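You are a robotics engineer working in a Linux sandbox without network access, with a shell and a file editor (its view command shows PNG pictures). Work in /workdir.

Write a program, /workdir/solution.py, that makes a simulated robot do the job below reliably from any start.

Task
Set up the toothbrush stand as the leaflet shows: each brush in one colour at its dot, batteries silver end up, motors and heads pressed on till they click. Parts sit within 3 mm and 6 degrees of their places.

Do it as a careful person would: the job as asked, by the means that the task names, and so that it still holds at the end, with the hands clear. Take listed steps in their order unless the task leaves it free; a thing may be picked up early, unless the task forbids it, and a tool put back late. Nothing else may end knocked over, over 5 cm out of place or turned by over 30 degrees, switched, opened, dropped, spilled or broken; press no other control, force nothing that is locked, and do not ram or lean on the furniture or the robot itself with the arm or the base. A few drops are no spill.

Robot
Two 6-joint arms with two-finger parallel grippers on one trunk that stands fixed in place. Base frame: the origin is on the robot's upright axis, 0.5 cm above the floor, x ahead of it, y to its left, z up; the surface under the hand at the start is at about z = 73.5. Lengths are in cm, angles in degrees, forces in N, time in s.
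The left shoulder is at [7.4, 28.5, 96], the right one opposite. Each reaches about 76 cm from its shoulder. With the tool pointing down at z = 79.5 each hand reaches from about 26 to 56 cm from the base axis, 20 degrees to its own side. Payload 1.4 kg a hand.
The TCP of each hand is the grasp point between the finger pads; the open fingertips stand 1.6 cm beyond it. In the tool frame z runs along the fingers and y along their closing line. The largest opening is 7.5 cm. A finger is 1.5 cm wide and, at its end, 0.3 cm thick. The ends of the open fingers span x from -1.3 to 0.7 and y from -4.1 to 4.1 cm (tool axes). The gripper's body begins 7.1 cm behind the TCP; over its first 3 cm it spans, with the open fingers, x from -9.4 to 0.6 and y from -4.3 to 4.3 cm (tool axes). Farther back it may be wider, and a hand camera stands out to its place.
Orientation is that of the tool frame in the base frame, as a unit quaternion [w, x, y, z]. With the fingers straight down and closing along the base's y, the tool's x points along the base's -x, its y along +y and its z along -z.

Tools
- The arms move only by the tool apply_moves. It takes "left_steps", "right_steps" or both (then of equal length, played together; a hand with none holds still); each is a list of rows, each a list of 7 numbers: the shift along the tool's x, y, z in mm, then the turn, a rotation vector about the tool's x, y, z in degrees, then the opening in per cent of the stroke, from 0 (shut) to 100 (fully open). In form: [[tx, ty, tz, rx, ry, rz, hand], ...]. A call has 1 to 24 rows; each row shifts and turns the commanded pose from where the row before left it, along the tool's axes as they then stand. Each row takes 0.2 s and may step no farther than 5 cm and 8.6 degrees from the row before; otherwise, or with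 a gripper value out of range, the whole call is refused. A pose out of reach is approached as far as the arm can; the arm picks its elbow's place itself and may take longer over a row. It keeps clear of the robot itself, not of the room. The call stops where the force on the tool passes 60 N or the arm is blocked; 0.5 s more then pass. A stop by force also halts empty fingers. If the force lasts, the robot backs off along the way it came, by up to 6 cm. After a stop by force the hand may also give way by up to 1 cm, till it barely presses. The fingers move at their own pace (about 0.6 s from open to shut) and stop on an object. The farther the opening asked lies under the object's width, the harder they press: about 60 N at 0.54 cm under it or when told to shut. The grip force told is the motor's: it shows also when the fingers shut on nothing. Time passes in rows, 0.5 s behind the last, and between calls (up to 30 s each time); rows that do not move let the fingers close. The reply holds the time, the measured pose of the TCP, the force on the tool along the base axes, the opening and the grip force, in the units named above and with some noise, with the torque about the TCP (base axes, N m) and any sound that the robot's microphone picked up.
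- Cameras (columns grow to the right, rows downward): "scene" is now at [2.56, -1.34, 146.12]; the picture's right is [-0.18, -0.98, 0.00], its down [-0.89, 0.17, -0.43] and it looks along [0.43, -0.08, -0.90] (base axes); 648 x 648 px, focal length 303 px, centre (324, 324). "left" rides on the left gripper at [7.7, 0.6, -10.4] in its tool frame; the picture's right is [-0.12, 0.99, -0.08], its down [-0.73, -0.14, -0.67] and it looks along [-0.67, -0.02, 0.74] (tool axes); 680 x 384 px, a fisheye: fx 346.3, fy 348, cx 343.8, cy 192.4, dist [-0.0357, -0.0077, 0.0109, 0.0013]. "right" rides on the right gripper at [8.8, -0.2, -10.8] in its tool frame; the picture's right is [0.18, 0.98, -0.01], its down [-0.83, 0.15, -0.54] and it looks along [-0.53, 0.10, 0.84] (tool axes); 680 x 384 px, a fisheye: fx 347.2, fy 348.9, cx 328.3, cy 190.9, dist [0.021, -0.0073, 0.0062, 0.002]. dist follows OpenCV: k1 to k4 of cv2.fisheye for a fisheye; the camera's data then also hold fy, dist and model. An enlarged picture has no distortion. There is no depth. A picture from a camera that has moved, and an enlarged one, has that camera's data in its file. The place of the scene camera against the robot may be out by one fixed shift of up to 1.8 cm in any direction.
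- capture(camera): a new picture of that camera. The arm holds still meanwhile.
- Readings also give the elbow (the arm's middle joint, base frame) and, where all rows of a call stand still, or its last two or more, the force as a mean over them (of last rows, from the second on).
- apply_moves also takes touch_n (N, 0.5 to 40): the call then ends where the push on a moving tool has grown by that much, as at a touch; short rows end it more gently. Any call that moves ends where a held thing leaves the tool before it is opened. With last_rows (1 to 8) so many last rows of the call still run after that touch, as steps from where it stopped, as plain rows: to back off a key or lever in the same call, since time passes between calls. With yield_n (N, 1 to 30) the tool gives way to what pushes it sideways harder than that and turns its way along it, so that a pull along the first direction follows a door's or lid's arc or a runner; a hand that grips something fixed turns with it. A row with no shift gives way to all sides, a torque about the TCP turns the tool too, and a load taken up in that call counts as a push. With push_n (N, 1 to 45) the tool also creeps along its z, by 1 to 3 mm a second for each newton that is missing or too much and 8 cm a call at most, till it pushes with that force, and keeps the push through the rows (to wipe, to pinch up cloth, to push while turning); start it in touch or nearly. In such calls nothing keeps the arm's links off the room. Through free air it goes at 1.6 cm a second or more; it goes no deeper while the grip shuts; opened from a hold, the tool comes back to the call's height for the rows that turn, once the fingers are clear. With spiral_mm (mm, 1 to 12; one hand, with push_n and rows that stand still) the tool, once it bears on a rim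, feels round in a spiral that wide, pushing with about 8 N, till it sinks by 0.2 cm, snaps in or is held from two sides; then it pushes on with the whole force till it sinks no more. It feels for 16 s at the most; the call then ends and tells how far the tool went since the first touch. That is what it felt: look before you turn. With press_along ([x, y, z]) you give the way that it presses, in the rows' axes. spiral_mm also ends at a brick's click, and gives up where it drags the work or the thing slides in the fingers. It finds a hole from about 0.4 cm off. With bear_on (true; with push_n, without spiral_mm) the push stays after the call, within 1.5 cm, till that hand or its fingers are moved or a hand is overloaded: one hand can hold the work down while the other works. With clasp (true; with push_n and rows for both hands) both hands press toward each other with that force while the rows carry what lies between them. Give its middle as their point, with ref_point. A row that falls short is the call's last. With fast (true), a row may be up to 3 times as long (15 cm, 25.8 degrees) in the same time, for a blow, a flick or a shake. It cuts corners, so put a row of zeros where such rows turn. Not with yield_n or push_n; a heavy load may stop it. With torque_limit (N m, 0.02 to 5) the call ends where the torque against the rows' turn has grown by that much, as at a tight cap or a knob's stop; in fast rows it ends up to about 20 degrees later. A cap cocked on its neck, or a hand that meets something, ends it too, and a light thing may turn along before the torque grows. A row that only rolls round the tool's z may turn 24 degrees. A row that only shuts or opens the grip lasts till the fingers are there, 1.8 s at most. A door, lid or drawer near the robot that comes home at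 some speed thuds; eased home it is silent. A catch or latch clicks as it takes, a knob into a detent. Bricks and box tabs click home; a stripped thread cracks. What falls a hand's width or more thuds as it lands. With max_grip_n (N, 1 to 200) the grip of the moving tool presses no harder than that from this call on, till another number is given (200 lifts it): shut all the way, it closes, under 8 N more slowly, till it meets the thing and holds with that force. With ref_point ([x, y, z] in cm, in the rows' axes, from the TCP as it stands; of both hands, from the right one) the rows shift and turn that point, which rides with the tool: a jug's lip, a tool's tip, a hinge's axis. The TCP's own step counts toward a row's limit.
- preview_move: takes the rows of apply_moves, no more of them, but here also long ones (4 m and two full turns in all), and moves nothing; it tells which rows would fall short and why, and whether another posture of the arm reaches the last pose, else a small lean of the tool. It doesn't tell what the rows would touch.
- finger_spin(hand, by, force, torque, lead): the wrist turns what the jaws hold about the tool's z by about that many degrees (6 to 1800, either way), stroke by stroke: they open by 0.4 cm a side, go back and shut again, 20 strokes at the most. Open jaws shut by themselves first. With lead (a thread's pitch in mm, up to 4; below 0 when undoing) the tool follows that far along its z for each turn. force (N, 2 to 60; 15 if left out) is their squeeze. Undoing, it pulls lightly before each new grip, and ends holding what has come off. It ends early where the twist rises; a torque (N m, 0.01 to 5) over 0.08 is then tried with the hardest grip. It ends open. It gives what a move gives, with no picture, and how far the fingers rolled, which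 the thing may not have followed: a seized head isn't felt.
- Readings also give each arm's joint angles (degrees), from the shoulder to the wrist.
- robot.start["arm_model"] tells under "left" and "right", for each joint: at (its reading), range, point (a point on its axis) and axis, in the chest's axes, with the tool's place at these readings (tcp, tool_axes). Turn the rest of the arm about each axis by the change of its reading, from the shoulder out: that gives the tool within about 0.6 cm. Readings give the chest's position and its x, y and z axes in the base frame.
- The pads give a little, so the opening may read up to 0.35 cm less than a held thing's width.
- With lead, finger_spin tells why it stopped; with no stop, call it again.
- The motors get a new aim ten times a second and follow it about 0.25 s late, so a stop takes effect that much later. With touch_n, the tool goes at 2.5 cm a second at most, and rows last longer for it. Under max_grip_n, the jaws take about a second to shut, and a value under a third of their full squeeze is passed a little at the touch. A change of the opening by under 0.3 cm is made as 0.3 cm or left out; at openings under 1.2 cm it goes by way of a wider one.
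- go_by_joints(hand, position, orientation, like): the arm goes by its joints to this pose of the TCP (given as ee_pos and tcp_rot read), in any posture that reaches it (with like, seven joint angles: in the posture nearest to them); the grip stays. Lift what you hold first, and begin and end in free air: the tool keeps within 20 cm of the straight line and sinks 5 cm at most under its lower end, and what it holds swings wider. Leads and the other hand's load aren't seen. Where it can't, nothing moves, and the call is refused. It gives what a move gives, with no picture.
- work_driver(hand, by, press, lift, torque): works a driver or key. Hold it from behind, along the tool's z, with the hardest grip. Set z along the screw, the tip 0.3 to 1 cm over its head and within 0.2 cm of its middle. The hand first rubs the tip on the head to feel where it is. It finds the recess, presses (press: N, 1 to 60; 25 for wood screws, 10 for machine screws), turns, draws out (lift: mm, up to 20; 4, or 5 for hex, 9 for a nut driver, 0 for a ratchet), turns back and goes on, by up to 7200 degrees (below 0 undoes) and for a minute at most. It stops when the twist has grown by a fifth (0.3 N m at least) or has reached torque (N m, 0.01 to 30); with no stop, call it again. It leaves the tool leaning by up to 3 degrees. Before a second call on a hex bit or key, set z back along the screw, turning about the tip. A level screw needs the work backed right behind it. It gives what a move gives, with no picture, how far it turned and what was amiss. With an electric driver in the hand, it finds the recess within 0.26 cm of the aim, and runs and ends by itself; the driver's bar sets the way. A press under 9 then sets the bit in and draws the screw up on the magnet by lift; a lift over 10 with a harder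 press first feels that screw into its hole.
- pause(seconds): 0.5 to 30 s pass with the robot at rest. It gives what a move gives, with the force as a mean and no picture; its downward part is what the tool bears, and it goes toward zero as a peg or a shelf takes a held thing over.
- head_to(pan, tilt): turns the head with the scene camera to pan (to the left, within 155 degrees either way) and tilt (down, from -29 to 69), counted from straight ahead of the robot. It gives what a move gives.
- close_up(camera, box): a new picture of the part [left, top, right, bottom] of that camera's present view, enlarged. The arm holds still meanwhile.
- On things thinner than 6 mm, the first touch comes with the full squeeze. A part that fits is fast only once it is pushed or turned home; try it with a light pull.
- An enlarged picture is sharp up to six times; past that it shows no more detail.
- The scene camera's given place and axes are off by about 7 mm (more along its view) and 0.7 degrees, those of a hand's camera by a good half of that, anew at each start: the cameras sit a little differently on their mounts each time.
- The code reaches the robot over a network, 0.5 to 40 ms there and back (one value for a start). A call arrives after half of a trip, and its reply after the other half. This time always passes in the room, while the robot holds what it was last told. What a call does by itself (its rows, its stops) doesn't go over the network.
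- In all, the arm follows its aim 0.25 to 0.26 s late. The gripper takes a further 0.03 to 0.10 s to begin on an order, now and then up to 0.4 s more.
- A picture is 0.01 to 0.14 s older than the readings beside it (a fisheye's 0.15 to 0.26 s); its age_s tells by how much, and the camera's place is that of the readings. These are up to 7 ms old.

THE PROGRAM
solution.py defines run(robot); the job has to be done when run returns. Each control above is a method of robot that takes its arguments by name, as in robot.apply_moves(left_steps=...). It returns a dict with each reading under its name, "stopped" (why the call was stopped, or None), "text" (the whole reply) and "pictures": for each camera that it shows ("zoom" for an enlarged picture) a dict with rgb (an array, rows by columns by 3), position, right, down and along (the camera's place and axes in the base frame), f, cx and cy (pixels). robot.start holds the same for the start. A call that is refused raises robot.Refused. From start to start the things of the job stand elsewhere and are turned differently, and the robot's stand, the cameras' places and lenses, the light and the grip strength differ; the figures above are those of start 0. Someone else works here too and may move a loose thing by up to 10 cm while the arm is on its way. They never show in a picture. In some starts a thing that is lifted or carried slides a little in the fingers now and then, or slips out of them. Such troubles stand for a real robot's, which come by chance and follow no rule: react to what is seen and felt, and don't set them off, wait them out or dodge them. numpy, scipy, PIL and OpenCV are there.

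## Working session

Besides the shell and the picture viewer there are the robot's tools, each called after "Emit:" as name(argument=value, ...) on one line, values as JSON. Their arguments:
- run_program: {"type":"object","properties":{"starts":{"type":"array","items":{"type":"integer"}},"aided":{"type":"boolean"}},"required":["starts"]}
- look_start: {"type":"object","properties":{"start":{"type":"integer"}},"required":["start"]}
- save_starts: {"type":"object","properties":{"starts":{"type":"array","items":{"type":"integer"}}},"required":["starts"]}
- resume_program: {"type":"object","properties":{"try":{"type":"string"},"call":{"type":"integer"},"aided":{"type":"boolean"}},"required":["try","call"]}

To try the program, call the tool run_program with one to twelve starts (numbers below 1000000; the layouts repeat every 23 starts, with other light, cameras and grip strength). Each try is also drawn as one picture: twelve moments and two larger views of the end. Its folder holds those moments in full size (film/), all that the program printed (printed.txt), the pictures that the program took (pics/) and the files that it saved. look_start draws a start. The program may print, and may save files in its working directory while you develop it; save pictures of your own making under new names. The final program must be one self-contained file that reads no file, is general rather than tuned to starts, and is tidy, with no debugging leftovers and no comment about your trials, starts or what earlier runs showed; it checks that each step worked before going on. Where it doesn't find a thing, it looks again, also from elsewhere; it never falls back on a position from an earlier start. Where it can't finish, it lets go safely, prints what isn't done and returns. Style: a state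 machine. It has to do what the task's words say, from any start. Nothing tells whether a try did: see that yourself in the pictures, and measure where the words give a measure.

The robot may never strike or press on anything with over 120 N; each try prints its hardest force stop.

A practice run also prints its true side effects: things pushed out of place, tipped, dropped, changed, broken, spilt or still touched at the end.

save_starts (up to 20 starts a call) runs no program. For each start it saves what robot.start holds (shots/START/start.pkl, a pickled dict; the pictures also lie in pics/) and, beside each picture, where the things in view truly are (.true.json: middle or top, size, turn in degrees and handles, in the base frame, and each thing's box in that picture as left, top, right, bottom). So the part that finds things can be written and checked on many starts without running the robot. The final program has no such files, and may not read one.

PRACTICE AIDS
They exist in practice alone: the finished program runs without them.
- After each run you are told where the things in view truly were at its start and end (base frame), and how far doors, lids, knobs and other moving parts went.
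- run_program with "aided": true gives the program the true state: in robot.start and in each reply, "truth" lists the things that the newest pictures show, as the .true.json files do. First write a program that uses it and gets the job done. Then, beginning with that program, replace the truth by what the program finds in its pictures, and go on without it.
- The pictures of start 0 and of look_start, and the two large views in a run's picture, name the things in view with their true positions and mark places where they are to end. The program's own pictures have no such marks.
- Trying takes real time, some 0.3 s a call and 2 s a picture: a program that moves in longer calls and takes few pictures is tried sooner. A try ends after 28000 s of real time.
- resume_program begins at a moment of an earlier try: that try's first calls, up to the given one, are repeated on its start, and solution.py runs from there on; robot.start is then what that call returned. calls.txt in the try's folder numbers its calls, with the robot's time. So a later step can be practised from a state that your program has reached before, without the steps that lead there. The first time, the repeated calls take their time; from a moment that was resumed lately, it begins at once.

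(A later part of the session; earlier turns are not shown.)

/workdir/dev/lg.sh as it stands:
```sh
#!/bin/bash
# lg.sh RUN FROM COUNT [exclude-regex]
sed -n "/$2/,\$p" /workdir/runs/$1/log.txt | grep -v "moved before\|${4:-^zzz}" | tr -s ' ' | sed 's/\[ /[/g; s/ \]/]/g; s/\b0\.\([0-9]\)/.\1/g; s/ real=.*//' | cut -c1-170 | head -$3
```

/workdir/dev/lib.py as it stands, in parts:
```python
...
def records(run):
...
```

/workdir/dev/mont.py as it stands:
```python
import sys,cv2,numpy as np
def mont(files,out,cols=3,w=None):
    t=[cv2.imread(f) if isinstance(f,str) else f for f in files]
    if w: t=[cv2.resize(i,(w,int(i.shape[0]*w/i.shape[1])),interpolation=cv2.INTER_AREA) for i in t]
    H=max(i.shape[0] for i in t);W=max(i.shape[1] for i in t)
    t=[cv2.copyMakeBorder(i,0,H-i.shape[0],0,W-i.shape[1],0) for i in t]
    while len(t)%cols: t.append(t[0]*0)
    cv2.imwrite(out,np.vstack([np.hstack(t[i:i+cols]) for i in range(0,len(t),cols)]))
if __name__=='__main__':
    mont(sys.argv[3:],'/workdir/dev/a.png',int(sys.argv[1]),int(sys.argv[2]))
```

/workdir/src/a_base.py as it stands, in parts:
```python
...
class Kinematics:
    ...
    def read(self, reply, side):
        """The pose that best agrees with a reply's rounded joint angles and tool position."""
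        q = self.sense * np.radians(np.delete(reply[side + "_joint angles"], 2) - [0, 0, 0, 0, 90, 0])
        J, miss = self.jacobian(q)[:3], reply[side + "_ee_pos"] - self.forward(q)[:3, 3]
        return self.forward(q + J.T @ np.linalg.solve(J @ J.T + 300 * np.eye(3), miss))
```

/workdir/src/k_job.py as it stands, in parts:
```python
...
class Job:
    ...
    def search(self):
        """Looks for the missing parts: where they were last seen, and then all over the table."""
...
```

View /workdir/runs/019_start6/film.png

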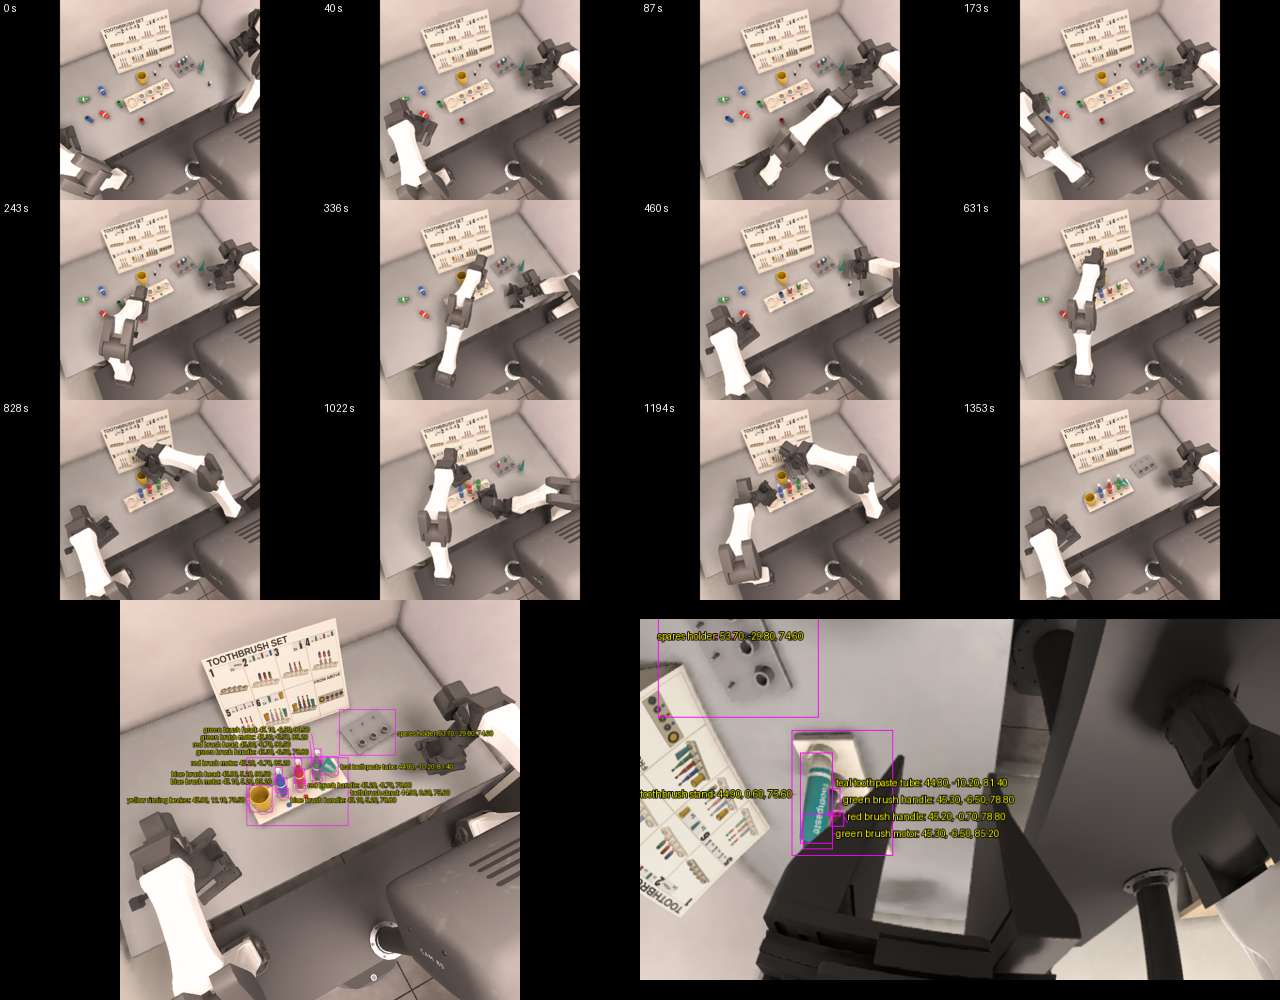

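```bash
cd /workdir && dev/lg.sh 019_start10 "^.528. leg" 150 "poise \|stand \|base \|creep"
```

```text
[528] leg blue head left cost .90 g 10.00 .30 0 [38.65 14.66 85.84]
[528] == APPROACH blue head t=755
[532] loose blue head .81 .96 [-.18 .17 .11 -.14 -.25 -.18]
[532] == GRASP blue head t=764
[536] loose blue head .81 .88 [.07 .02 0. -.21 -.25 -.4]
[536] grasp miss [.06 .11 .04] gap 4.44
[538] closed 1.21 1.24 56.90
[539] == CARRY blue head t=773
[543] watch 2 1.00 .83 32.00
[544] held blue head .94 [-.11 -.36 -.16 4.16 -.72 -.39]
[545] watched .90 [-.39 -.35 -.04 1.66 -.86 -.06]
[545] == ALIGN blue head t=781
[548] held blue head .92 [.05 .01 -.07 .17 -.37 .04]
[549] watched .98 [-.23 -.31 -.15 1.76 -.57 .02]
[549] poised [.05 -0.] .61 tilt [-.51 1.51]
[549] == INSERT blue head t=786
[550] dipped [.01 .09 -.25]
[551] dipped [0. .13 -.36]
[552] held blue head .91 [-.01 .02 -.01 -.12 -.11 .27]
[553] watched .97 [-.18 -.29 -.2 1.67 -.33 -.01]
[553] seen at [-.02 0. -.34]
[554] sunk [.68 .01 .65] tilt [-1.49 .56] [1.07 -.07 10.29]
[554] == PRESS blue head t=793
[555] press 4 [-.03 .03 .01 -.08 .08 .06] [-1. 1.4 7.4] 1.19
[556] press 8 [-.13 .02 -.1 -.07 .33 .03] [1.2 1.1 12.8] 1.19
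[557] press 12 [-.3 .09 -.18 .09 .64 .01] [-.3 .5 12.9] 1.19
[558] press 16 [-.55 .22 -.34 .32 1.24 .04] [0. -.5 18.7] 1.19
[559] press 20 [-.73 .18 -.46 .31 1.6 -.05] [-1.3 .6 20.5] 1.19
[560] press 24 [-.98 .33 -.83 .61 2.23 -.01] [-.8 -.2 24.1] 1.19
[561] press 28 [-1.13 .39 -1.09 .7 2.76 .04] [1.3 -1.1 26.8] 1.19
[562] press 32 [-1.25 .33 -1.2 .68 3.03 .04] [.5 -.7 30.9] 1.19
[563] REPLY None ['heard: snap']
[563] press 36 [-1.48 .29 -1.6 .64 3.7 -.01] [1.3 -.5 31.9] 1.21
[563] == RELEASE blue head t=803
[567] == CHECK blue head t=810
[569] check blue head .92 [-.03 -0. -.04 -.03 .1 1.39] True
[569] == CHOOSE blue head t=810
[569] leg red head right cost 3.18 g 25.00 .30 1 [39.2 9.23 85.84]
[569] == APPROACH red head t=810
[573] loose red head .82 .99 [-.18 -.2 .33 .32 -.21 -109.75]
[573] == CHOOSE red head t=820
[573] leg red head right cost 2.39 g 25.00 .30 1 [39.2 9.23 85.84]
[573] == APPROACH red head t=820
[575] loose red head .82 .98 [-.08 .16 .12 .17 -.09 .4]
[575] == GRASP red head t=822
[580] loose red head .81 .99 [.03 -.13 -.22 .14 -.07 .07]
[580] grasp miss [.17 -.05 .16] gap 4.44
[582] closed 1.21 1.24 57.10
[583] == CARRY red head t=832
[587] watch 2 1.00 .92 32.00
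[588] held red head .98 [-.14 .36 .02 -2.83 .12 1.6]
[589] watched .99 [-.18 .1 -.03 -1.15 -.86 .06]
[589] == ALIGN red head t=842
[593] held red head .98 [-.11 -.04 0. -.03 .27 -.07]
[594] watched 1.00 [-.08 .05 -.01 -.72 -.4 0.]
[594] poised [-.15 .16] .14 tilt [.2 -.24]
[596] held red head 1.00 [.03 -0. -.01 .1 -.16 .07]
[597] watched .95 [-.13 .04 -.01 -1.53 .05 -.01]
[597] poised [.06 -.05] .13 tilt [-.36 .01]
[603] held red head .98 [.05 .02 -.01 .02 -.15 .3]
[604] watched .98 [-.07 .08 -.04 -1.01 -.17 -0.]
[604] poised [-.03 .05] .14 tilt [-.03 -.34]
[604] == INSERT red head t=855
[605] dipped [-.06 0. -.27]
[606] dipped [-.01 .17 -.34]
[607] held red head .95 [-.03 -.04 .02 .13 .1 .07]
[608] watched .99 [-.04 .05 -.02 -1.33 -.39 0.]
[608] seen at [.02 .04 -.34]
[609] sunk [.62 .73 .95] tilt [-1.25 -1.6] [1.42 1.25 10.74]
[609] == RELEASE red head t=862
[612] == CHECK red head t=867
[614] check red head .13 [.07 -.02 .14 .65 1.37 .2] False
[614] TROUBLE the red head isn't where it was
[614] == RECOVER red head t=867
[617] == CHOOSE red head t=872
[617] == SEARCH red head t=872
[625] census red head .26 [28.94 -1.85 73.87] False True
[625] census red head .23 [35.86 9.09 76.95] True False
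[625] == CHOOSE red head t=889
[625] leg green head right cost 2.35 g 20.00 .30 2 [39.73 3.88 85.84]
[625] == APPROACH green head t=889
[630] loose green head .78 1.00 [-.36 .02 .41 .35 -.16 -110.04]
[630] == CHOOSE green head t=902
[630] leg green head right cost 1.78 g 25.00 .30 2 [39.73 3.88 85.84]
[630] == APPROACH green head t=902
[632] loose green head .81 .99 [.04 -.33 -.01 .1 -.02 -.08]
[632] == GRASP green head t=905
[635] loose green head .79 .96 [.06 .04 -.02 .11 -.08 -.22]
[635] grasp miss [-.09 -.15 -.12] gap 4.44
[637] closed 1.21 1.24 56.90
[638] == CARRY green head t=913
[643] watch 2 1.00 .93 32.00
[644] held green head .91 [-.32 .38 -.23 -3.36 -1.2 1.75]
[645] watched 1.00 [-.26 .15 -.07 -1.81 -.78 .12]
[645] == ALIGN green head t=924
[652] held green head .98 [-.07 -.01 .22 -.14 1.23 -.12]
[653] watched .98 [.02 .05 -.05 -.3 -.03 0.]
[653] poised [-.22 .18] .43 tilt [.2 .57]
[659] held green head .99 [.01 -.01 -.03 .07 -.01 -.16]
[660] watched 1.00 [-.04 .02 -.03 -.89 -.38 0.]
[660] poised [.05 -.15] .41 tilt [-.58 1.29]
[666] held green head .98 [-.01 -.04 .02 .05 -0. -.04]
[667] watched .96 [-.07 .01 -0. -.84 -.46 0.]
[667] poised [.08 -.03] .44 tilt [-.65 1.03]
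[671] held green head .97 [.03 .03 -.01 -.06 .2 -.04]
[672] watched .98 [.05 .05 -.05 -.08 -.14 0.]
[672] poised [-.12 .13] .43 tilt [-.18 .89]
[675] held green head .99 [0. .01 0. -.04 -.29 -.04]
[676] watched .99 [-.09 .01 -.01 -.94 -.35 -0.]
[676] poised [.03 -.05] .43 tilt [-.51 .98]
[676] == INSERT green head t=950
[677] dipped [-.01 -.08 -.25]
[678] dipped [.03 -.05 -.32]
[679] held green head .97 [-.03 -.03 -.04 .16 .02 .03]
[680] watched .97 [.03 -0. -.03 -1.13 -.58 .02]
[680] seen at [0. -.01 -.3]
[681] sunk [.31 .8 1.19] tilt [-1.68 -1.66] [4.31 3.65 5.72]
[681] == RELEASE green head t=957
[684] REPLY None ['heard: thud, thud']
[684] == CHECK green head t=962
[686] check green head .34 [.07 .13 1.7 -.84 .95 3.22] False
[686] TROUBLE the green head isn't where it was
[686] == RECOVER green head t=962
[689] == CHOOSE green head t=967
[689] == SEARCH green head t=967
[698] census green head .26 [51.79 2.51 73.87] False True
[698] == CHOOSE green head t=985
[698] leg beaker left cost .67 g 10.00 .30 None [36. 30. 73.19]
[698] == APPROACH beaker t=985
[700] loose beaker .94 .88 [-.08 .21 .52 -.99 -.5 1.93]
[700] == GRASP beaker t=1011
[703] loose beaker .94 .88 [.04 -.01 -.18 -.2 -.09 -.34]
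[703] grasp miss [-.04 -.04 .15] gap 7.50
[705] closed 5.30 5.37 21.40
[706] == CARRY beaker t=1019
[709] held beaker .83 [-.01 -.04 -.01 .65 -.01 -.12]
[709] == SET_DOWN beaker t=1026
[711] set down [-.2 .02 .39 .09 .4 -.01]
[711] == RELEASE beaker t=1030
[715] == CHECK beaker t=1036
[716] loose beaker .95 .90 [-.22 .05 .68 .05 -1.18 -.58]
[716] == CHOOSE beaker t=1036
[716] leg red head left cost 21.69 g -90.00 1.10 None [46. 24.11 73.87]
[716] == APPROACH red head t=1036
[718] loose red head .90 .81 [-.14 -.18 .03 -63.14 50.65 -1.86]
[718] == CHOOSE red head t=1047
[718] == FINISH red head t=1047
```

```bash
cd /workdir && cat dev/lib.py; cat dev/ba.py
```

```text
import pickle,json,glob,sys,time,os
for _f in sorted(glob.glob('/workdir/src/*.py')): exec(compile(open(_f).read(),_f,'exec'))
sys.path.insert(0,'/workdir/dev')
from mont import mont
DBG['file']=sys.stdout
def quiet(): DBG['file']=open('/dev/null','w')
def draw(view,bodies,others=(),z=1,col=(0,255,255),sp=5):
    im=cv2.resize(view.rgb[:,:,::-1],None,fx=z,fy=z,interpolation=cv2.INTER_CUBIC).copy()
    for b in bodies:
        o=Outline(view,b,[x for x in (*bodies,*others) if x is not b],sp)
        for u in view.project(o.P): cv2.circle(im,tuple(int(x) for x in np.round(((u+.5)*z-.5)*16)),12,col,-1,cv2.LINE_AA,4)
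    return im
def records(run):
    out=[]
    with open(run+'/rec.pkl','rb') as f:
        while True:
            try: out.append(pickle.load(f))
            except EOFError: break
    fs=sorted((f for f in glob.glob(run+'/pics/*.png') if not os.path.basename(f).startswith('000_')),key=lambda f:int(os.path.basename(f).split('_')[0]))
    es=[e for e in out[1:] if e['r'] and e['r']['pictures']]
    for e,f in zip(es,fs[len(fs)-len(es):]): e['file']=f
    return out
class End(BaseException): pass
class Replay:
    class Refused(Exception): pass
    def __init__(s,run):
        s.replay=True; s.run=run; s.L=records(run); s.i=0; s.start=s.full(s.L[0])
    def full(s,e):
        r=dict(e['r']); r['pictures']={c:dict(p,rgb=cv2.imread(e.get('file') or '%s/pics/000_%s.png'%(s.run,c))[:,:,::-1].copy()) for c,p in r['pictures'].items()}; return r
    def __getattr__(s,name):
        def call(**k):
            s.i+=1
            if s.i>=len(s.L) or s.L[s.i]['name']!=name: raise End(s.i,name)
            if s.L[s.i]['r'] is None: raise s.Refused()
            return s.full(s.L[s.i])
        return call
def truth(start):
    T={}
    for c in('scene','left','right'):
        for t in json.load(open(f'/workdir/shots/{start%23}/pics/000_{c}.true.json'))['things']:
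            if 'centre' in t: T[t['name']+(str(round(t['centre'][1])) if t['name']=='battery' else '')]=t
    return T
def shape_ba(items,build,par,names,iters=3,reach=2,prior=None):
    """items: (view, body, others, info); frees each body's pose and the named parameters"""
    for it in range(iters):
        base=build(par); pert=[build({**par,n:par[n]+1e-5}) for n in names]
        H=np.eye(len(names))*4.0; g=np.zeros(len(names)); keep=[]; res=[]
        for v,b,oth,info in items:
            b.shapes=base
            o=Outline(v,b,oth,4.0,1.3)
            if len(o.P)<10: continue
            step=4.0*v.pixel_size(b.point(b.shapes[0].middle))
            off,pw=o.match(1,reach); pk=range(len(off)),(pw**2/(1+(off/(.4*reach))**2)**1.5).argmax(1); off,pw=off[pk],pw[pk]; G=o.gradient(); P0=b.edges(v.eye,step)[0]
            cols=[]
            for s in pert:
                P1=Body(s,b.pose,b.scale).edges(v.eye,step)[0]
                cols.append(((P1-P0)[o.index]*G).sum(1)/1e-5 if P1.shape==P0.shape and np.abs(P1-P0).max()<1e-3 else None)
            if any(c is None for c in cols): continue
            A=np.array(cols).T; J=np.c_[G,np.cross(o.P-b.pose[:3,3],G)]
            w=pw/(1+(off/(0.4*reach))**2)**1.5
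            Hi=np.linalg.inv((J.T*w)@J+info); C=(A.T*w)@J
            H+=(A.T*w)@A-C@Hi@C.T; g+=(A.T*w)@off-C@Hi@((J.T*w)@off)
            keep.append((b,Hi,J,w,off,A)); res.append(off[pw>.3])
        d=np.linalg.solve(H,g)
        for n,x in zip(names,d): par[n]+=x
        for b,Hi,J,w,off,A in keep: b.pose=nudged(b.pose,Hi@((J.T*w)@(off-A@d)))
    sd=np.sqrt(np.diag(np.linalg.inv(H)))
    print(len(keep),'med res %.2f'%np.median(np.abs(np.concatenate(res))),' '.join('%s=%.3f(%.3f)'%(n,par[n],s) for n,s in zip(names,sd)))
    base=build(par)
    for v,b,_,_ in items: b.shapes=base
View.open=None
def true_parts(start):
    out=[]
    for n,t in truth(start).items():
        for k in (HANDLE,BATTERY,MOTOR,HEAD,TUBE,BEAKER):
            if k.name in t['name']:
                c='black' if k is BATTERY else t['name'].split()[0]
                out.append((k,c,np.array(t['centre']),t['yaw'],t['tilt']))
    return out
View.dark=None
_recs={}
def at(run,n):
    """the job at the picture call n, and the view of that call"""
    run=run if run.startswith('/') else glob.glob('/workdir/runs/'+run)[0]
    if run not in _recs: _recs[run]={e['n']:e for e in records(run)}
    job=restore(run+'/ck/v_%d.pkl'%n); e=_recs[run][n]
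    arm=job.arms[e['k']['camera']=='right']
    pic=dict(list(e['r']['pictures'].values())[0],rgb=cv2.imread(e['file'])[:,:,::-1].copy())
    v=HandView(pic,arm); v.n=n
    if job.leg: v.focus=job.leg.part.middle
    return job,v
def show(*a): pass
def tile(ims,cols,w):
    ims=[cv2.resize(i,(w,w*i.shape[0]//i.shape[1]),interpolation=cv2.INTER_AREA) for i in ims]; h=max(i.shape[0] for i in ims)
    ims=[np.pad(i,((0,h-i.shape[0]),(0,0),(0,0))) for i in ims]; ims+=[ims[0]*0]*(-len(ims)%cols)
    cv2.imwrite('/workdir/dev/a.png',np.vstack([np.hstack(ims[i:i+cols]) for i in range(0,len(ims),cols)]))
U=np.repeat([1,DEG],3)
def moves(run,job,side):
    """(n, aim joints, read joints, reply) for each move of an arm"""
    arm=job.arms[side=='right']; aim=arm.aim; out=[]
    for e in records(run):
        if not e['r']: continue
        if e['name']=='go_by_joints' and e['k']['hand']==side:
            w,x,y,z=e['k']['orientation']; aim=frame(Rotation.from_quat([x,y,z,w]).as_matrix(),e['k']['position'])
        elif e['name']=='apply_moves' and side+'_steps' in e['k']:
            for r in e['k'][side+'_steps']: aim=aim@frame(rot(np.radians(r[3:6])),np.array(r[:3])/10)
        else: continue
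        out.append((e['n'],arm.kin.inverse(aim)[0],arm.kin.inverse(read_pose(e['r'],side))[0],e['r']))
    return out
def read_pose(reply, side):
    w, x, y, z = reply[side + "_tcp_rot"]
    return frame(Rotation.from_quat([x, y, z, w]).as_matrix(), reply[side + "_ee_pos"])
def history(run,pat=''):
    last={}
    for e in records(run if run.startswith('/') else glob.glob('/workdir/runs/'+run)[0]):
        for t in (e['r'] or {}).get('truth') or []:
            if 'centre' not in t or pat not in t['name']: continue
            v=np.r_[t['centre'],t['tilt']/20,t['yaw']/20 if t['name'].endswith(('stand','head','tube')) else 0]
            if not any(np.abs(v-o).max()<.15 for o in last.setdefault(t['name'],[])[-(6 if t['name']=='battery' else 1):]):
                last[t['name']].append(v); print(e['n'],t['name'],t['centre'],t['yaw'],t['tilt'],t['foot_top_z'])

def true_at(run,n,name):
    run=run if run.startswith('/') else glob.glob('/workdir/runs/'+run)[0]
    if run not in _recs: _recs[run]={e['n']:e for e in records(run)}
    return [t for t in _recs[run][n]['r']['truth'] if re.search(name,t['name']) and 'centre' in t]
import re
exec(open('/workdir/dev/lib.py').read())
quiet()
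def gather(kind,runs,every=1,states=('APPROACH','GRASP','CARRY','INSERT')):
    items=[]
    for run in [r for g in runs for r in sorted(glob.glob('/workdir/runs/'+g))]:
        ns=sorted(int(f.split('v_')[1][:-4]) for f in glob.glob(run+'/ck/v_*.pkl')); last=None; cnt=0
        for n in ns:
            job=restore(run+'/ck/v_%d.pkl'%n)
            if not job.leg or job.leg.part.kind is not kind or job.state.name not in states: continue
            cnt=cnt+1 if job.state.name==last else 0; last=job.state.name
            if cnt>1 or (last=='CARRY' and cnt==0): continue
            job,v=at(run,n); p=job.leg.part; p.shapes=kind.shapes(p.colour); oth=[*v.screens,*job.bodies(p)]
            if p.state=='loose' and not track_loose(v,p,job.bodies(p)): continue
            f=Fit().loosen(p,leeway(1,1)).watch(v,[p],oth).solve(narrowing(v,p.middle,.3))
            if f.share(p)>.6: items.append((v,p,oth,leeway(1,[.5,.5,5])))
    return items[::every]
def fit_shapes(items,build,par,names):
    for it in range(3):
        H=np.eye(len(names))*25.0; g=np.zeros(len(names)); keep=[]; res=[]
        for v,b,oth,info in items:
            b.shapes=build(par,b.colour); o=Outline(v,b,oth,4.0,1.3)
            if len(o.P)<10: continue
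            step=4.0*v.pixel_size(b.point(b.shapes[0].middle))
            off,pw=o.match(1,3); pk=range(len(off)),(pw**2/(1+(off/1.5)**2)**1.5).argmax(1); off,pw=off[pk],pw[pk]
            G=o.gradient(); P0=b.edges(v.eye,step)[0]
            Ps=[Body(build({**par,n:par[n]+1e-5},b.colour),b.pose,b.scale).edges(v.eye,step)[0] for n in names]
            if any(P.shape!=P0.shape or np.abs(P-P0).max()>1e-2 for P in Ps): continue
            A=np.array([((P-P0)[o.index]*G).sum(1)/1e-5 for P in Ps]).T; J=np.c_[G,np.cross(o.P-b.pose[:3,3],G)]
            w=pw/(1+(off/1.2)**2)**1.5; Hi=np.linalg.inv((J.T*w)@J+info); C=(A.T*w)@J
            H+=(A.T*w)@A-C@Hi@C.T; g+=(A.T*w)@off-C@Hi@((J.T*w)@off); keep.append((b,Hi,J,w,off,A)); res.append(off[pw>.3])
        d=np.linalg.solve(H,g)
        for n,x in zip(names,d): par[n]+=x
        for b,Hi,J,w,off,A in keep: b.pose=nudged(b.pose,Hi@((J.T*w)@(off-A@d)))
    print(len(keep),'med res %.2f'%np.median(np.abs(np.concatenate(res))),' '.join('%s=%.3f(%.3f)'%(n,par[n],s) for n,s in zip(names,np.sqrt(np.diag(np.linalg.inv(H))))))
def lathe(text):
    return lambda par,c: [Lathe(eval(text,dict(par,c=c)))]
```

```bash
cd /workdir && cat > dev/t40.py <<'E'
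exec(open('/workdir/dev/lib.py').read())
run,a,b,pat=sys.argv[1],int(sys.argv[2]),int(sys.argv[3]),sys.argv[4]
for e in records(glob.glob('/workdir/runs/'+run)[0]):
    if a<=e['n']<=b and e['r'] and e['r']['pictures']:
        print(e['n'],e['k'].get('camera','')[:1],' | '.join('%s %s y%s t%s %s'%(t['name'].replace(' brush',''),t['centre'],t['yaw'],t['tilt'],t['foot_top_z']) for t in e['r'].get('truth') or [] if re.search(pat,t['name']) and 'centre' in t))
E
python3 dev/t40.py 019_start10 544 569 'blue brush (head|motor)'; python3 dev/t40.py 019_start10 600 614 'red brush (head|motor)'; python3 dev/t40.py 019_start10 675 686 'green brush (head|motor)'; cd runs/019_start10/ov; python3 /workdir/dev/mont.py 4 380 548.jpg 549.jpg 552.jpg 553.jpg 607.jpg 608.jpg 679.jpg 680.jpg
```

```text
544 l blue motor [39.1, 14.3, 83.9] y175.0 t0 [80.5, 87.3] | blue head [38.7, 13.8, 93.3] y-85.0 t5 [90.2, 96.3]
545 r blue motor [39.1, 14.3, 83.9] y175.0 t0 [80.5, 87.3] | blue head [38.7, 13.8, 93.3] y-85.0 t5 [90.2, 96.3]
548 l blue motor [39.1, 14.3, 83.9] y175.0 t0 [80.5, 87.3] | blue head [39.1, 14.2, 90.9] y-84.0 t0 [87.9, 93.9]
549 r blue motor [39.1, 14.3, 83.9] y175.0 t0 [80.5, 87.3] | blue head [39.1, 14.2, 90.9] y-84.0 t0 [87.9, 93.9]
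552 l blue motor [39.1, 14.3, 83.9] y175.0 t0 [80.5, 87.3] | blue head [39.0, 14.3, 90.0] y-84.0 t1 [86.9, 93.0]
553 r blue motor [39.1, 14.3, 83.9] y175.0 t0 [80.5, 87.3] | blue head [39.0, 14.3, 90.0] y-84.0 t1 [86.9, 93.0]
568 l blue motor [39.0, 14.4, 83.9] y175.0 t0 [80.5, 87.3] | blue head [38.9, 14.4, 88.8] y-84.0 t0 [85.8, 91.8]
569 r blue motor [39.0, 14.4, 83.9] y175.0 t0 [80.5, 87.3] | blue head [38.9, 14.4, 88.8] y-84.0 t0 [85.8, 91.8]
603 r red motor [39.5, 9.0, 83.9] y166.0 t0 [80.5, 87.3] | red head [39.4, 9.1, 90.4] y-84.0 t1 [87.4, 93.5]
604 l red motor [39.5, 9.0, 83.9] y166.0 t0 [80.5, 87.3] | red head [39.4, 9.1, 90.4] y-84.0 t1 [87.4, 93.5]
607 r red motor [39.6, 9.1, 83.9] y166.0 t1 [80.5, 87.3] | red head [39.5, 9.2, 90.0] y-84.0 t1 [87.0, 93.0]
608 l red motor [39.6, 9.1, 83.9] y166.0 t1 [80.5, 87.3] | red head [39.5, 9.2, 90.0] y-84.0 t1 [87.0, 93.0]
613 r red motor [39.5, 9.0, 83.9] y166.0 t0 [80.5, 87.3] | red head [29.0, -2.1, 73.8] y49.0 t95 [72.7, 74.9]
614 l red motor [39.5, 9.0, 83.9] y166.0 t0 [80.5, 87.3] | red head [29.0, -2.1, 73.8] y49.0 t95 [72.7, 74.9]
675 r green motor [40.1, 3.7, 83.9] y-116.0 t0 [80.5, 87.3] | green head [40.0, 3.8, 90.7] y-84.0 t2 [87.7, 93.8]
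676 l green motor [40.1, 3.7, 83.9] y-116.0 t0 [80.5, 87.3] | green head [40.0, 3.8, 90.7] y-84.0 t2 [87.7, 93.8]
679 r green motor [40.1, 3.7, 83.9] y-116.0 t0 [80.5, 87.3] | green head [40.0, 3.8, 90.0] y-84.0 t2 [87.0, 93.0]
680 l green motor [40.1, 3.7, 83.9] y-116.0 t0 [80.5, 87.3] | green head [40.0, 3.8, 90.0] y-84.0 t2 [87.0, 93.0]
685 r green motor [40.1, 3.6, 83.9] y-117.0 t0 [80.5, 87.3] | green head [52.0, 2.1, 73.8] y111.0 t95 [72.7, 74.9]
686 l green motor [40.1, 3.6, 83.9] y-117.0 t0 [80.5, 87.3] | green head [52.0, 2.1, 73.8] y111.0 t95 [72.7, 74.9]
```

View /workdir/dev/a.png

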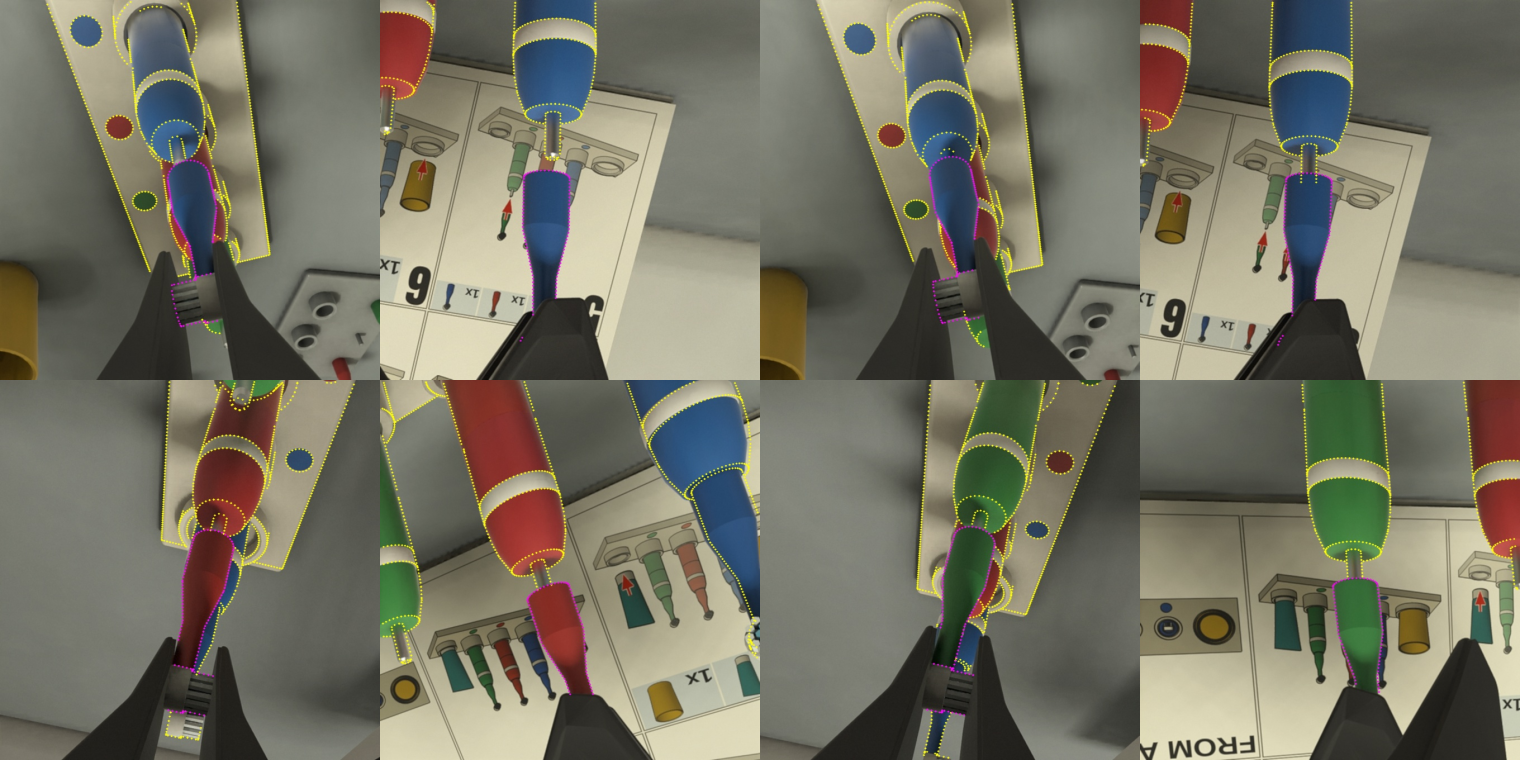

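```bash
cd /workdir && for r in 0 6 14; do echo "-- $r"; dev/lg.sh 019_start$r "leg .* head" 2000 | grep "leg\|seen at\|sunk\|snap\|check\|TROUBLE\|astray\|press" | awk '/ press /{p=$0; next} {if(p)print p; p=""; print}' | sed '/leg \(tube\|beaker\)/,$d' | cut -c1-110; done
```

```text
-- 0
[956] leg blue head right cost 2.33 g 10.00 .30 0 [37. -2.23 86.89]
[960] leg blue head right cost 1.05 g 10.00 .30 0 [37. -2.23 86.89]
[1002] seen at [-.01 -0. -.38]
[1003] sunk [.52 .34 1.17] tilt [-1.86 -1.29] [4.51 3.88 7.]
[1010] press 28 [-.79 -.67 -1.67 -1.88 2.33 -.03] [-1. 0. 26.2] 1.25
[1011] REPLY None ['heard: snap']
[1011] press 32 [-1.03 -.7 -2.14 -2.33 3.08 .09] [-1.8 -1.2 28.3] 1.25
[1017] check blue head .87 [.03 .02 -.14 -.36 -.32 1.29] True
[1017] leg red head right cost 1.98 g 10.00 .30 1 [34.3 -7.21 86.89]
[1021] leg red head right cost .52 g 10.00 .30 1 [34.3 -7.21 86.89]
[1052] seen at [-.02 .01 -.42]
[1053] sunk [.65 .32 1.11] tilt [-2.03 -1.29] [4.1 2.36 7.42]
[1060] press 28 [-.93 -.63 -1.51 -1.58 2.51 -.02] [-.5 -.3 25.3] 1.25
[1061] REPLY None ['heard: snap']
[1061] press 32 [-1.06 -.68 -1.95 -1.83 3.09 -.03] [-.5 -.6 27.9] 1.25
[1067] check red head .90 [.01 -.02 -0. -.39 -.44 .3] True
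[1067] leg green head right cost 1.81 g 5.00 .30 2 [31.6 -12.19 86.89]
[1071] leg green head right cost .81 g 10.00 .30 2 [31.6 -12.19 86.89]
[1101] seen at [-.03 0. -.42]
[1102] sunk [.38 .26 1.16] tilt [-1.82 -1.07] [2.69 1.28 8.24]
[1110] press 32 [-.97 -.56 -1.43 -1.48 2.69 .08] [2.2 2. 27.8] 1.25
[1111] REPLY None ['heard: snap']
[1111] press 36 [-1.11 -.54 -1.82 -1.64 3.2 .17] [1.5 .9 29.9] 1.25
[1117] check green head .88 [.01 -.01 -0. -.45 -.27 -.27] True
-- 6
[661] leg blue head right cost 7.12 g 10.00 .30 None [34. -0. 73.43]
[663] leg blue head right cost 6.47 g 10.00 .70 None [34. -8. 73.43]
[681] leg blue head left cost 1.66 g 25.00 .30 0 [45.16 5.77 87.17]
[708] seen at [0. -0. -.43]
[709] sunk [.57 -.74 1.1] tilt [-2.19 1.31] [5. -2.61 6.49]
[713] press 16 [-.73 .47 -1.09 1.32 1.62 .08] [-1. .1 16.5] 1.29
[714] REPLY None ['heard: snap']
[714] press 20 [-1. .63 -1.58 1.8 2.46 .08] [-2.1 .9 20.6] 1.29
[720] check blue head .88 [-.03 -.02 -.03 .39 -.17 -.06] True
[720] leg red head right cost 2.69 g 25.00 .30 1 [45.36 -.22 87.17]
[725] leg red head right cost 1.90 g 30.00 .30 1 [45.36 -.22 87.17]
[754] seen at [-.02 .01 -.49]
[755] sunk [.57 .58 1.08] tilt [-1.83 -1.4] [6.12 3.1 6.35]
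[760] check red head .42 [-.07 -.01 1.05 .59 2.3 3.86] False
[760] leg red head right cost 3.47 g 25.00 .30 1 [45.29 -.24 88.22]
[779] press 16 [-.35 -.28 -1.24 -.63 1.33 .26] [2.6 .3 15.8] 1.19
[780] REPLY None ['heard: snap']
[780] press 20 [-.58 -.38 -1.55 -1. 1.88 .42] [1.1 1.1 19.] 1.19
[785] check red head .64 [-.05 .05 -.1 -.92 3. 3.96] True
[785] leg green head right cost 4.06 g 15.00 .30 2 [45.38 -6.02 87.17]
[787] leg green head right cost 1.86 g 20.00 .30 2 [45.38 -6.02 87.17]
[833] seen at [.01 -.04 -.44]
[834] sunk [.3 .25 1.11] tilt [-1.4 -.82] [5.71 3.3 5.88]
[839] press 20 [-.69 -.44 -1.25 -1.07 2.04 -.05] [-.4 .6 21.3] 1.23
[840] REPLY None ['heard: snap']
[840] press 24 [-.88 -.58 -1.73 -1.46 2.65 -.07] [.1 1.2 23.2] 1.23
[846] check green head .84 [.02 -.03 -.2 .53 .38 .3] True
-- 14
[491] leg blue head right cost 6.78 g 30.00 .30 None [38. -2. 74.67]
[495] leg blue head right cost 7.65 g 40.00 .30 None [38. -2. 74.67]
[513] leg blue head right cost 5.44 g 27.11 .30 None [38. -2. 74.67]
[521] TROUBLE the blue head isn't where it was
[532] leg red head right cost 6.81 g 25.00 .30 None [46. -4. 74.67]
[535] leg red head right cost 7.13 g 30.00 .30 None [46. -4. 74.67]
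[556] leg red head left cost 1.66 g 20.00 .30 1 [40.18 15.25 87.57]
[594] seen at [-.01 -0. -.39]
[595] sunk [.68 -.2 1.12] tilt [-1.89 1.72] [4.46 -.5 7.3]
[602] press 28 [-1.22 .61 -1.58 1.52 3.52 .21] [1.5 -1.7 27.2] 1.22
[603] REPLY None ['heard: snap']
[603] press 32 [-1.39 .63 -1.96 1.52 4.01 .24] [3. -.9 28.6] 1.22
[609] check red head .92 [.02 .02 -.04 -.02 -.33 -.31] True
[609] leg green head left cost 7.43 g 55.00 .30 None [50. 38. 74.67]
[613] leg green head right cost 8.33 g 40.00 .30 None [46. -4. 74.67]
[618] leg green head right cost 7.40 g 40.00 .30 None [46. -4. 74.67]
[638] TROUBLE the green head isn't where it was
[648] leg green head left cost 2.21 g 25.00 .30 2 [39.59 9.79 87.57]
[652] leg green head left cost 1.67 g 20.00 .30 2 [39.59 9.79 87.57]
[682] seen at [.01 -.01 -.33]
[683] sunk [.61 -.44 1.24] tilt [-2.33 1.46] [4.7 -1.15 6.26]
[690] press 28 [-1.1 .8 -1.69 1.95 3.08 .16] [.5 -.3 27.1] 1.22
[691] REPLY None ['heard: snap']
[691] press 32 [-1.34 .87 -2.12 2.13 3.6 .13] [1.4 -2. 28.8] 1.22
[697] check green head .91 [-.01 -.03 -.05 .14 -.09 -.99] True
```

```bash
cd /workdir && dev/lg.sh 019_start14 "^.495. leg" 26 "poise \|stand \|base " ; dev/lg.sh 019_start14 "^.618. leg" 20 "poise \|stand \|base "; python3 dev/t40.py 019_start14 495 522 'blue brush head';  python3 dev/t40.py 019_start14 618 640 'green brush head'; tail -5 runs/019_start14/log.txt
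```

```text
[495] leg blue head right cost 7.65 g 40.00 .30 None [38. -2. 74.67]
[495] == APPROACH blue head t=719
[497] loose blue head .72 .98 [.48 -.24 .3 -.43 -.64 -.02]
[497] == GRASP blue head t=724
[502] loose blue head .78 .89 [-.47 .1 -.14 .04 .13 1.71]
[502] grasp miss [.41 .57 .24] gap 4.46
[506] loose blue head .79 .84 [-.02 -.07 .02 -0. .07 -1.76]
[506] grasp miss [.37 .06 .08] gap 4.46
[508] loose blue head .81 .93 [.08 .14 .1 .07 -.05 -.01]
[508] grasp miss [-.11 .01 .06] gap 4.46
[510] creep 0 [-.01 -.17 -.01 -.28 -.21 0.] [-.07 .28 -.13 .31 .03 -.08]
[510] closed 1.22 1.26 53.40
[511] == CARRY blue head t=740
[513] held blue head .59 [-.72 .37 .63 -2.93 -12.54 1.52]
[513] == CHOOSE blue head t=745
[513] leg blue head right cost 5.44 g 27.11 .30 None [38. -2. 74.67]
[513] == CARRY blue head t=745
[515] held blue head .67 [-.67 -0. .33 -.43 -7.43 .12]
[515] == SET_DOWN blue head t=752
[517] set down [.04 -.3 -.29 -.69 -.04 -.64]
[517] == RELEASE blue head t=756
[520] == CHECK blue head t=762
[521] loose blue head .16 .42 [.19 .17 -.22 .03 -.06 -101.79]
[521] TROUBLE the blue head isn't where it was
[521] == RECOVER blue head t=762
[524] == CHOOSE blue head t=766
[618] leg green head right cost 7.40 g 40.00 .30 None [46. -4. 74.67]
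[618] == APPROACH green head t=913
[620] loose green head .78 .92 [.21 .01 .01 .09 -.15 .8]
[620] == GRASP green head t=916
[624] loose green head .82 .91 [-.14 -.18 -.12 .22 -.03 .02]
[624] grasp miss [.46 -.21 .12] gap 4.46
[627] loose green head .83 .91 [.02 -.04 -.03 -.03 -.18 .37]
[627] grasp miss [.2 -.09 .18] gap 4.46
[629] closed 1.15 1.26 53.20
[630] == CARRY green head t=928
[632] held green head .83 [-.03 -.07 -.03 .65 -.68 -.29]
[632] == SET_DOWN green head t=932
[634] set down [.39 .36 .06 .71 -.94 .21]
[634] == RELEASE green head t=936
[637] == CHECK green head t=941
[638] loose green head .13 .71 [.68 .37 -.07 -.08 .05 176.58]
[638] TROUBLE the green head isn't where it was
[638] == RECOVER green head t=941
[641] == CHOOSE green head t=946
[641] == SEARCH green head t=946
495 r blue head [61.1, -10.5, 78.5] y-110.0 t0 [75.4, 81.5]
497 r blue head [61.1, -10.5, 78.5] y-110.0 t0 [75.4, 81.5]
502 r blue head [61.1, -10.5, 78.5] y-110.0 t0 [75.4, 81.5]
506 r blue head [61.1, -10.5, 78.5] y-110.0 t0 [75.4, 81.5]
508 r blue head [61.1, -10.5, 78.5] y-110.0 t0 [75.4, 81.5]
513 r blue head [39.6, -1.6, 80.2] y-179.0 t3 [77.1, 83.3]
515 r blue head [38.9, -1.3, 80.7] y-89.0 t13 [77.5, 83.9]
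521 r blue head [39.1, 0.1, 76.1] y-92.0 t74 [74.6, 77.6]
618 r green head [61.9, -4.4, 78.5] y-87.0 t0 [75.4, 81.5]
620 r green head [61.9, -4.4, 78.5] y-87.0 t0 [75.4, 81.5]
624 r green head [61.9, -4.4, 78.5] y-87.0 t0 [75.4, 81.5]
627 r green head [61.9, -4.4, 78.5] y-87.0 t0 [75.4, 81.5]
632 r green head [47.3, -3.8, 80.4] y-45.0 t1 [77.3, 83.4]
638 r green head [47.6, -3.2, 77.7] y-44.0 t0 [74.6, 80.8]
[697] stand right 969 1280 [-0.04 -0.76 -0.31  0.47 -0.53  1.08]
[697] base [-0.    0.05 -0.01] 158 206
[697] check green head 0.91 [-0.01 -0.03 -0.05  0.14 -0.09 -0.99] True
[697] == CHOOSE green head t=1027 real=900
[697] == FINISH green head t=1027 real=900
```

```bash
cd /workdir && dev/lg.sh 019_start6 "leg tube" 60 "poise \|stand \|base \|creep" | sed '/leg beaker/,$d'; python3 dev/t40.py 019_start6 846 955 'tube' | awk '{k=$5$6$7$8$9; if(k!=p)print; p=k}'
```

```text
[846] leg tube right cost 1.92 g 30.00 .30 4 [45.53 -11.54 75.07]
[846] == APPROACH tube t=1197
[850] loose tube .78 .88 [.42 -.17 -.23 -0. -0. .58]
[850] == GRASP tube t=1206
[853] loose tube .79 .89 [.07 .05 .14 .2 -.23 -3.47]
[853] grasp miss [-.18 .01 -.31] gap 4.53
[855] loose tube .78 .90 [-.07 .07 .03 -.09 -.05 .62]
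[855] grasp miss [.1 -.06 -.17] gap 4.53
[857] closed 1.08 1.33 24.90
[858] == CARRY tube t=1216
[864] watch 2 1.00 .92 24.00
[865] held tube .63 [-.2 -.02 .48 .72 -1.3 .77]
[866] watched .77 [.33 -.58 .5 -1.02 .61 .66]
[866] == ALIGN tube t=1230
[874] held tube .66 [-.06 -.09 .32 1.7 .39 1.31]
[875] watched .75 [.25 -.91 .8 -.86 .8 -.14]
[875] poised [.04 -.02] .95 tilt [-1.82 -.59]
[875] == INSERT tube t=1241
[876] dipped [-.14 -.16 -.78]
[877] held tube .74 [-.09 .03 .38 .67 -.9 1.55]
[878] watched .49 [-.5 -.14 -.04 -.97 .13 0.]
[878] seen at [-.25 .57 -1.85]
[879] == ALIGN tube t=1251
[886] held tube .73 [.06 .01 .08 .32 1.65 .41]
[887] watched .44 [-.82 -.44 -.02 -.24 1.34 .05]
[887] poised [.12 .15] .57 tilt [-1.76 2.08]
[889] held tube .76 [.02 -.02 .14 .44 .88 .67]
[890] watched .43 [-.64 -.5 .15 .93 .57 -.04]
[890] poised [.07 .05] .42 tilt [-1.74 3.36]
[893] held tube .78 [-.01 .02 .14 .26 .28 .58]
[894] watched .43 [-.63 -.56 .27 1.33 .53 -.04]
[894] poised [.12 .1] .29 tilt [-1.73 3.73]
[899] held tube .80 [-0. .01 .01 .23 .21 .41]
[900] watched .40 [-.26 -.33 .23 .39 2.59 -.39]
[900] poised [-.03 -.07] .23 tilt [-1.29 4.27]
[900] == INSERT tube t=1268
[901] dipped [-.31 -.13 -.52]
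[902] held tube .77 [-.06 0. .02 -.13 -1.6 -.22]
[903] watched .40 [-.2 -.88 .31 .08 .54 .16]
[903] seen at [-.27 -.06 -.47]
[904] sunk [.03 -.17 -.03] tilt [-.23 .23] [-2.03 .23 3.96]
[904] == RELEASE tube t=1275
[907] == CHECK tube t=1280
[909] check tube .39 [.02 .08 .6 -1.35 -2.27 .41] False
[909] == CHOOSE tube t=1280
846 l teal toothpaste tube [45.0, -37.4, 79.4] y-35.0 t0 [73.4, 85.4]
861 r teal toothpaste tube [45.6, -12.8, 85.4] y93.0 t0 [79.4, 91.4]
874 r teal toothpaste tube [45.6, -11.9, 83.4] y94.0 t1 [77.4, 89.4]
877 r teal toothpaste tube [45.3, -12.0, 81.7] y94.0 t1 [75.7, 87.7]
878 l teal toothpaste tube [45.3, -12.1, 81.7] y94.0 t1 [75.7, 87.7]
886 r teal toothpaste tube [45.7, -12.6, 84.3] y98.0 t2 [78.2, 90.3]
889 r teal toothpaste tube [45.6, -12.8, 84.2] y98.0 t2 [78.2, 90.3]
893 r teal toothpaste tube [45.6, -12.8, 84.2] y97.0 t2 [78.2, 90.3]
899 r teal toothpaste tube [45.5, -12.9, 84.2] y97.0 t3 [78.1, 90.3]
902 r teal toothpaste tube [45.3, -13.0, 83.5] y97.0 t3 [77.4, 89.6]
908 r teal toothpaste tube [44.8, -10.1, 81.3] y117.0 t23 [74.8, 87.9]
945 r teal toothpaste tube [44.8, -10.2, 81.3] y117.0 t22 [74.8, 87.9]
950 l teal toothpaste tube [44.8, -10.2, 81.4] y117.0 t22 [74.8, 87.9]
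```

```bash
cd /workdir/runs; python3 /workdir/dev/mont.py 4 400 019_start6/ov/{850,853,865,866,875,877}.jpg 019_start14/ov/{513,515,632,638}.jpg 019_start6/ov/{903,909}.jpg
```

```text
(no output)
```

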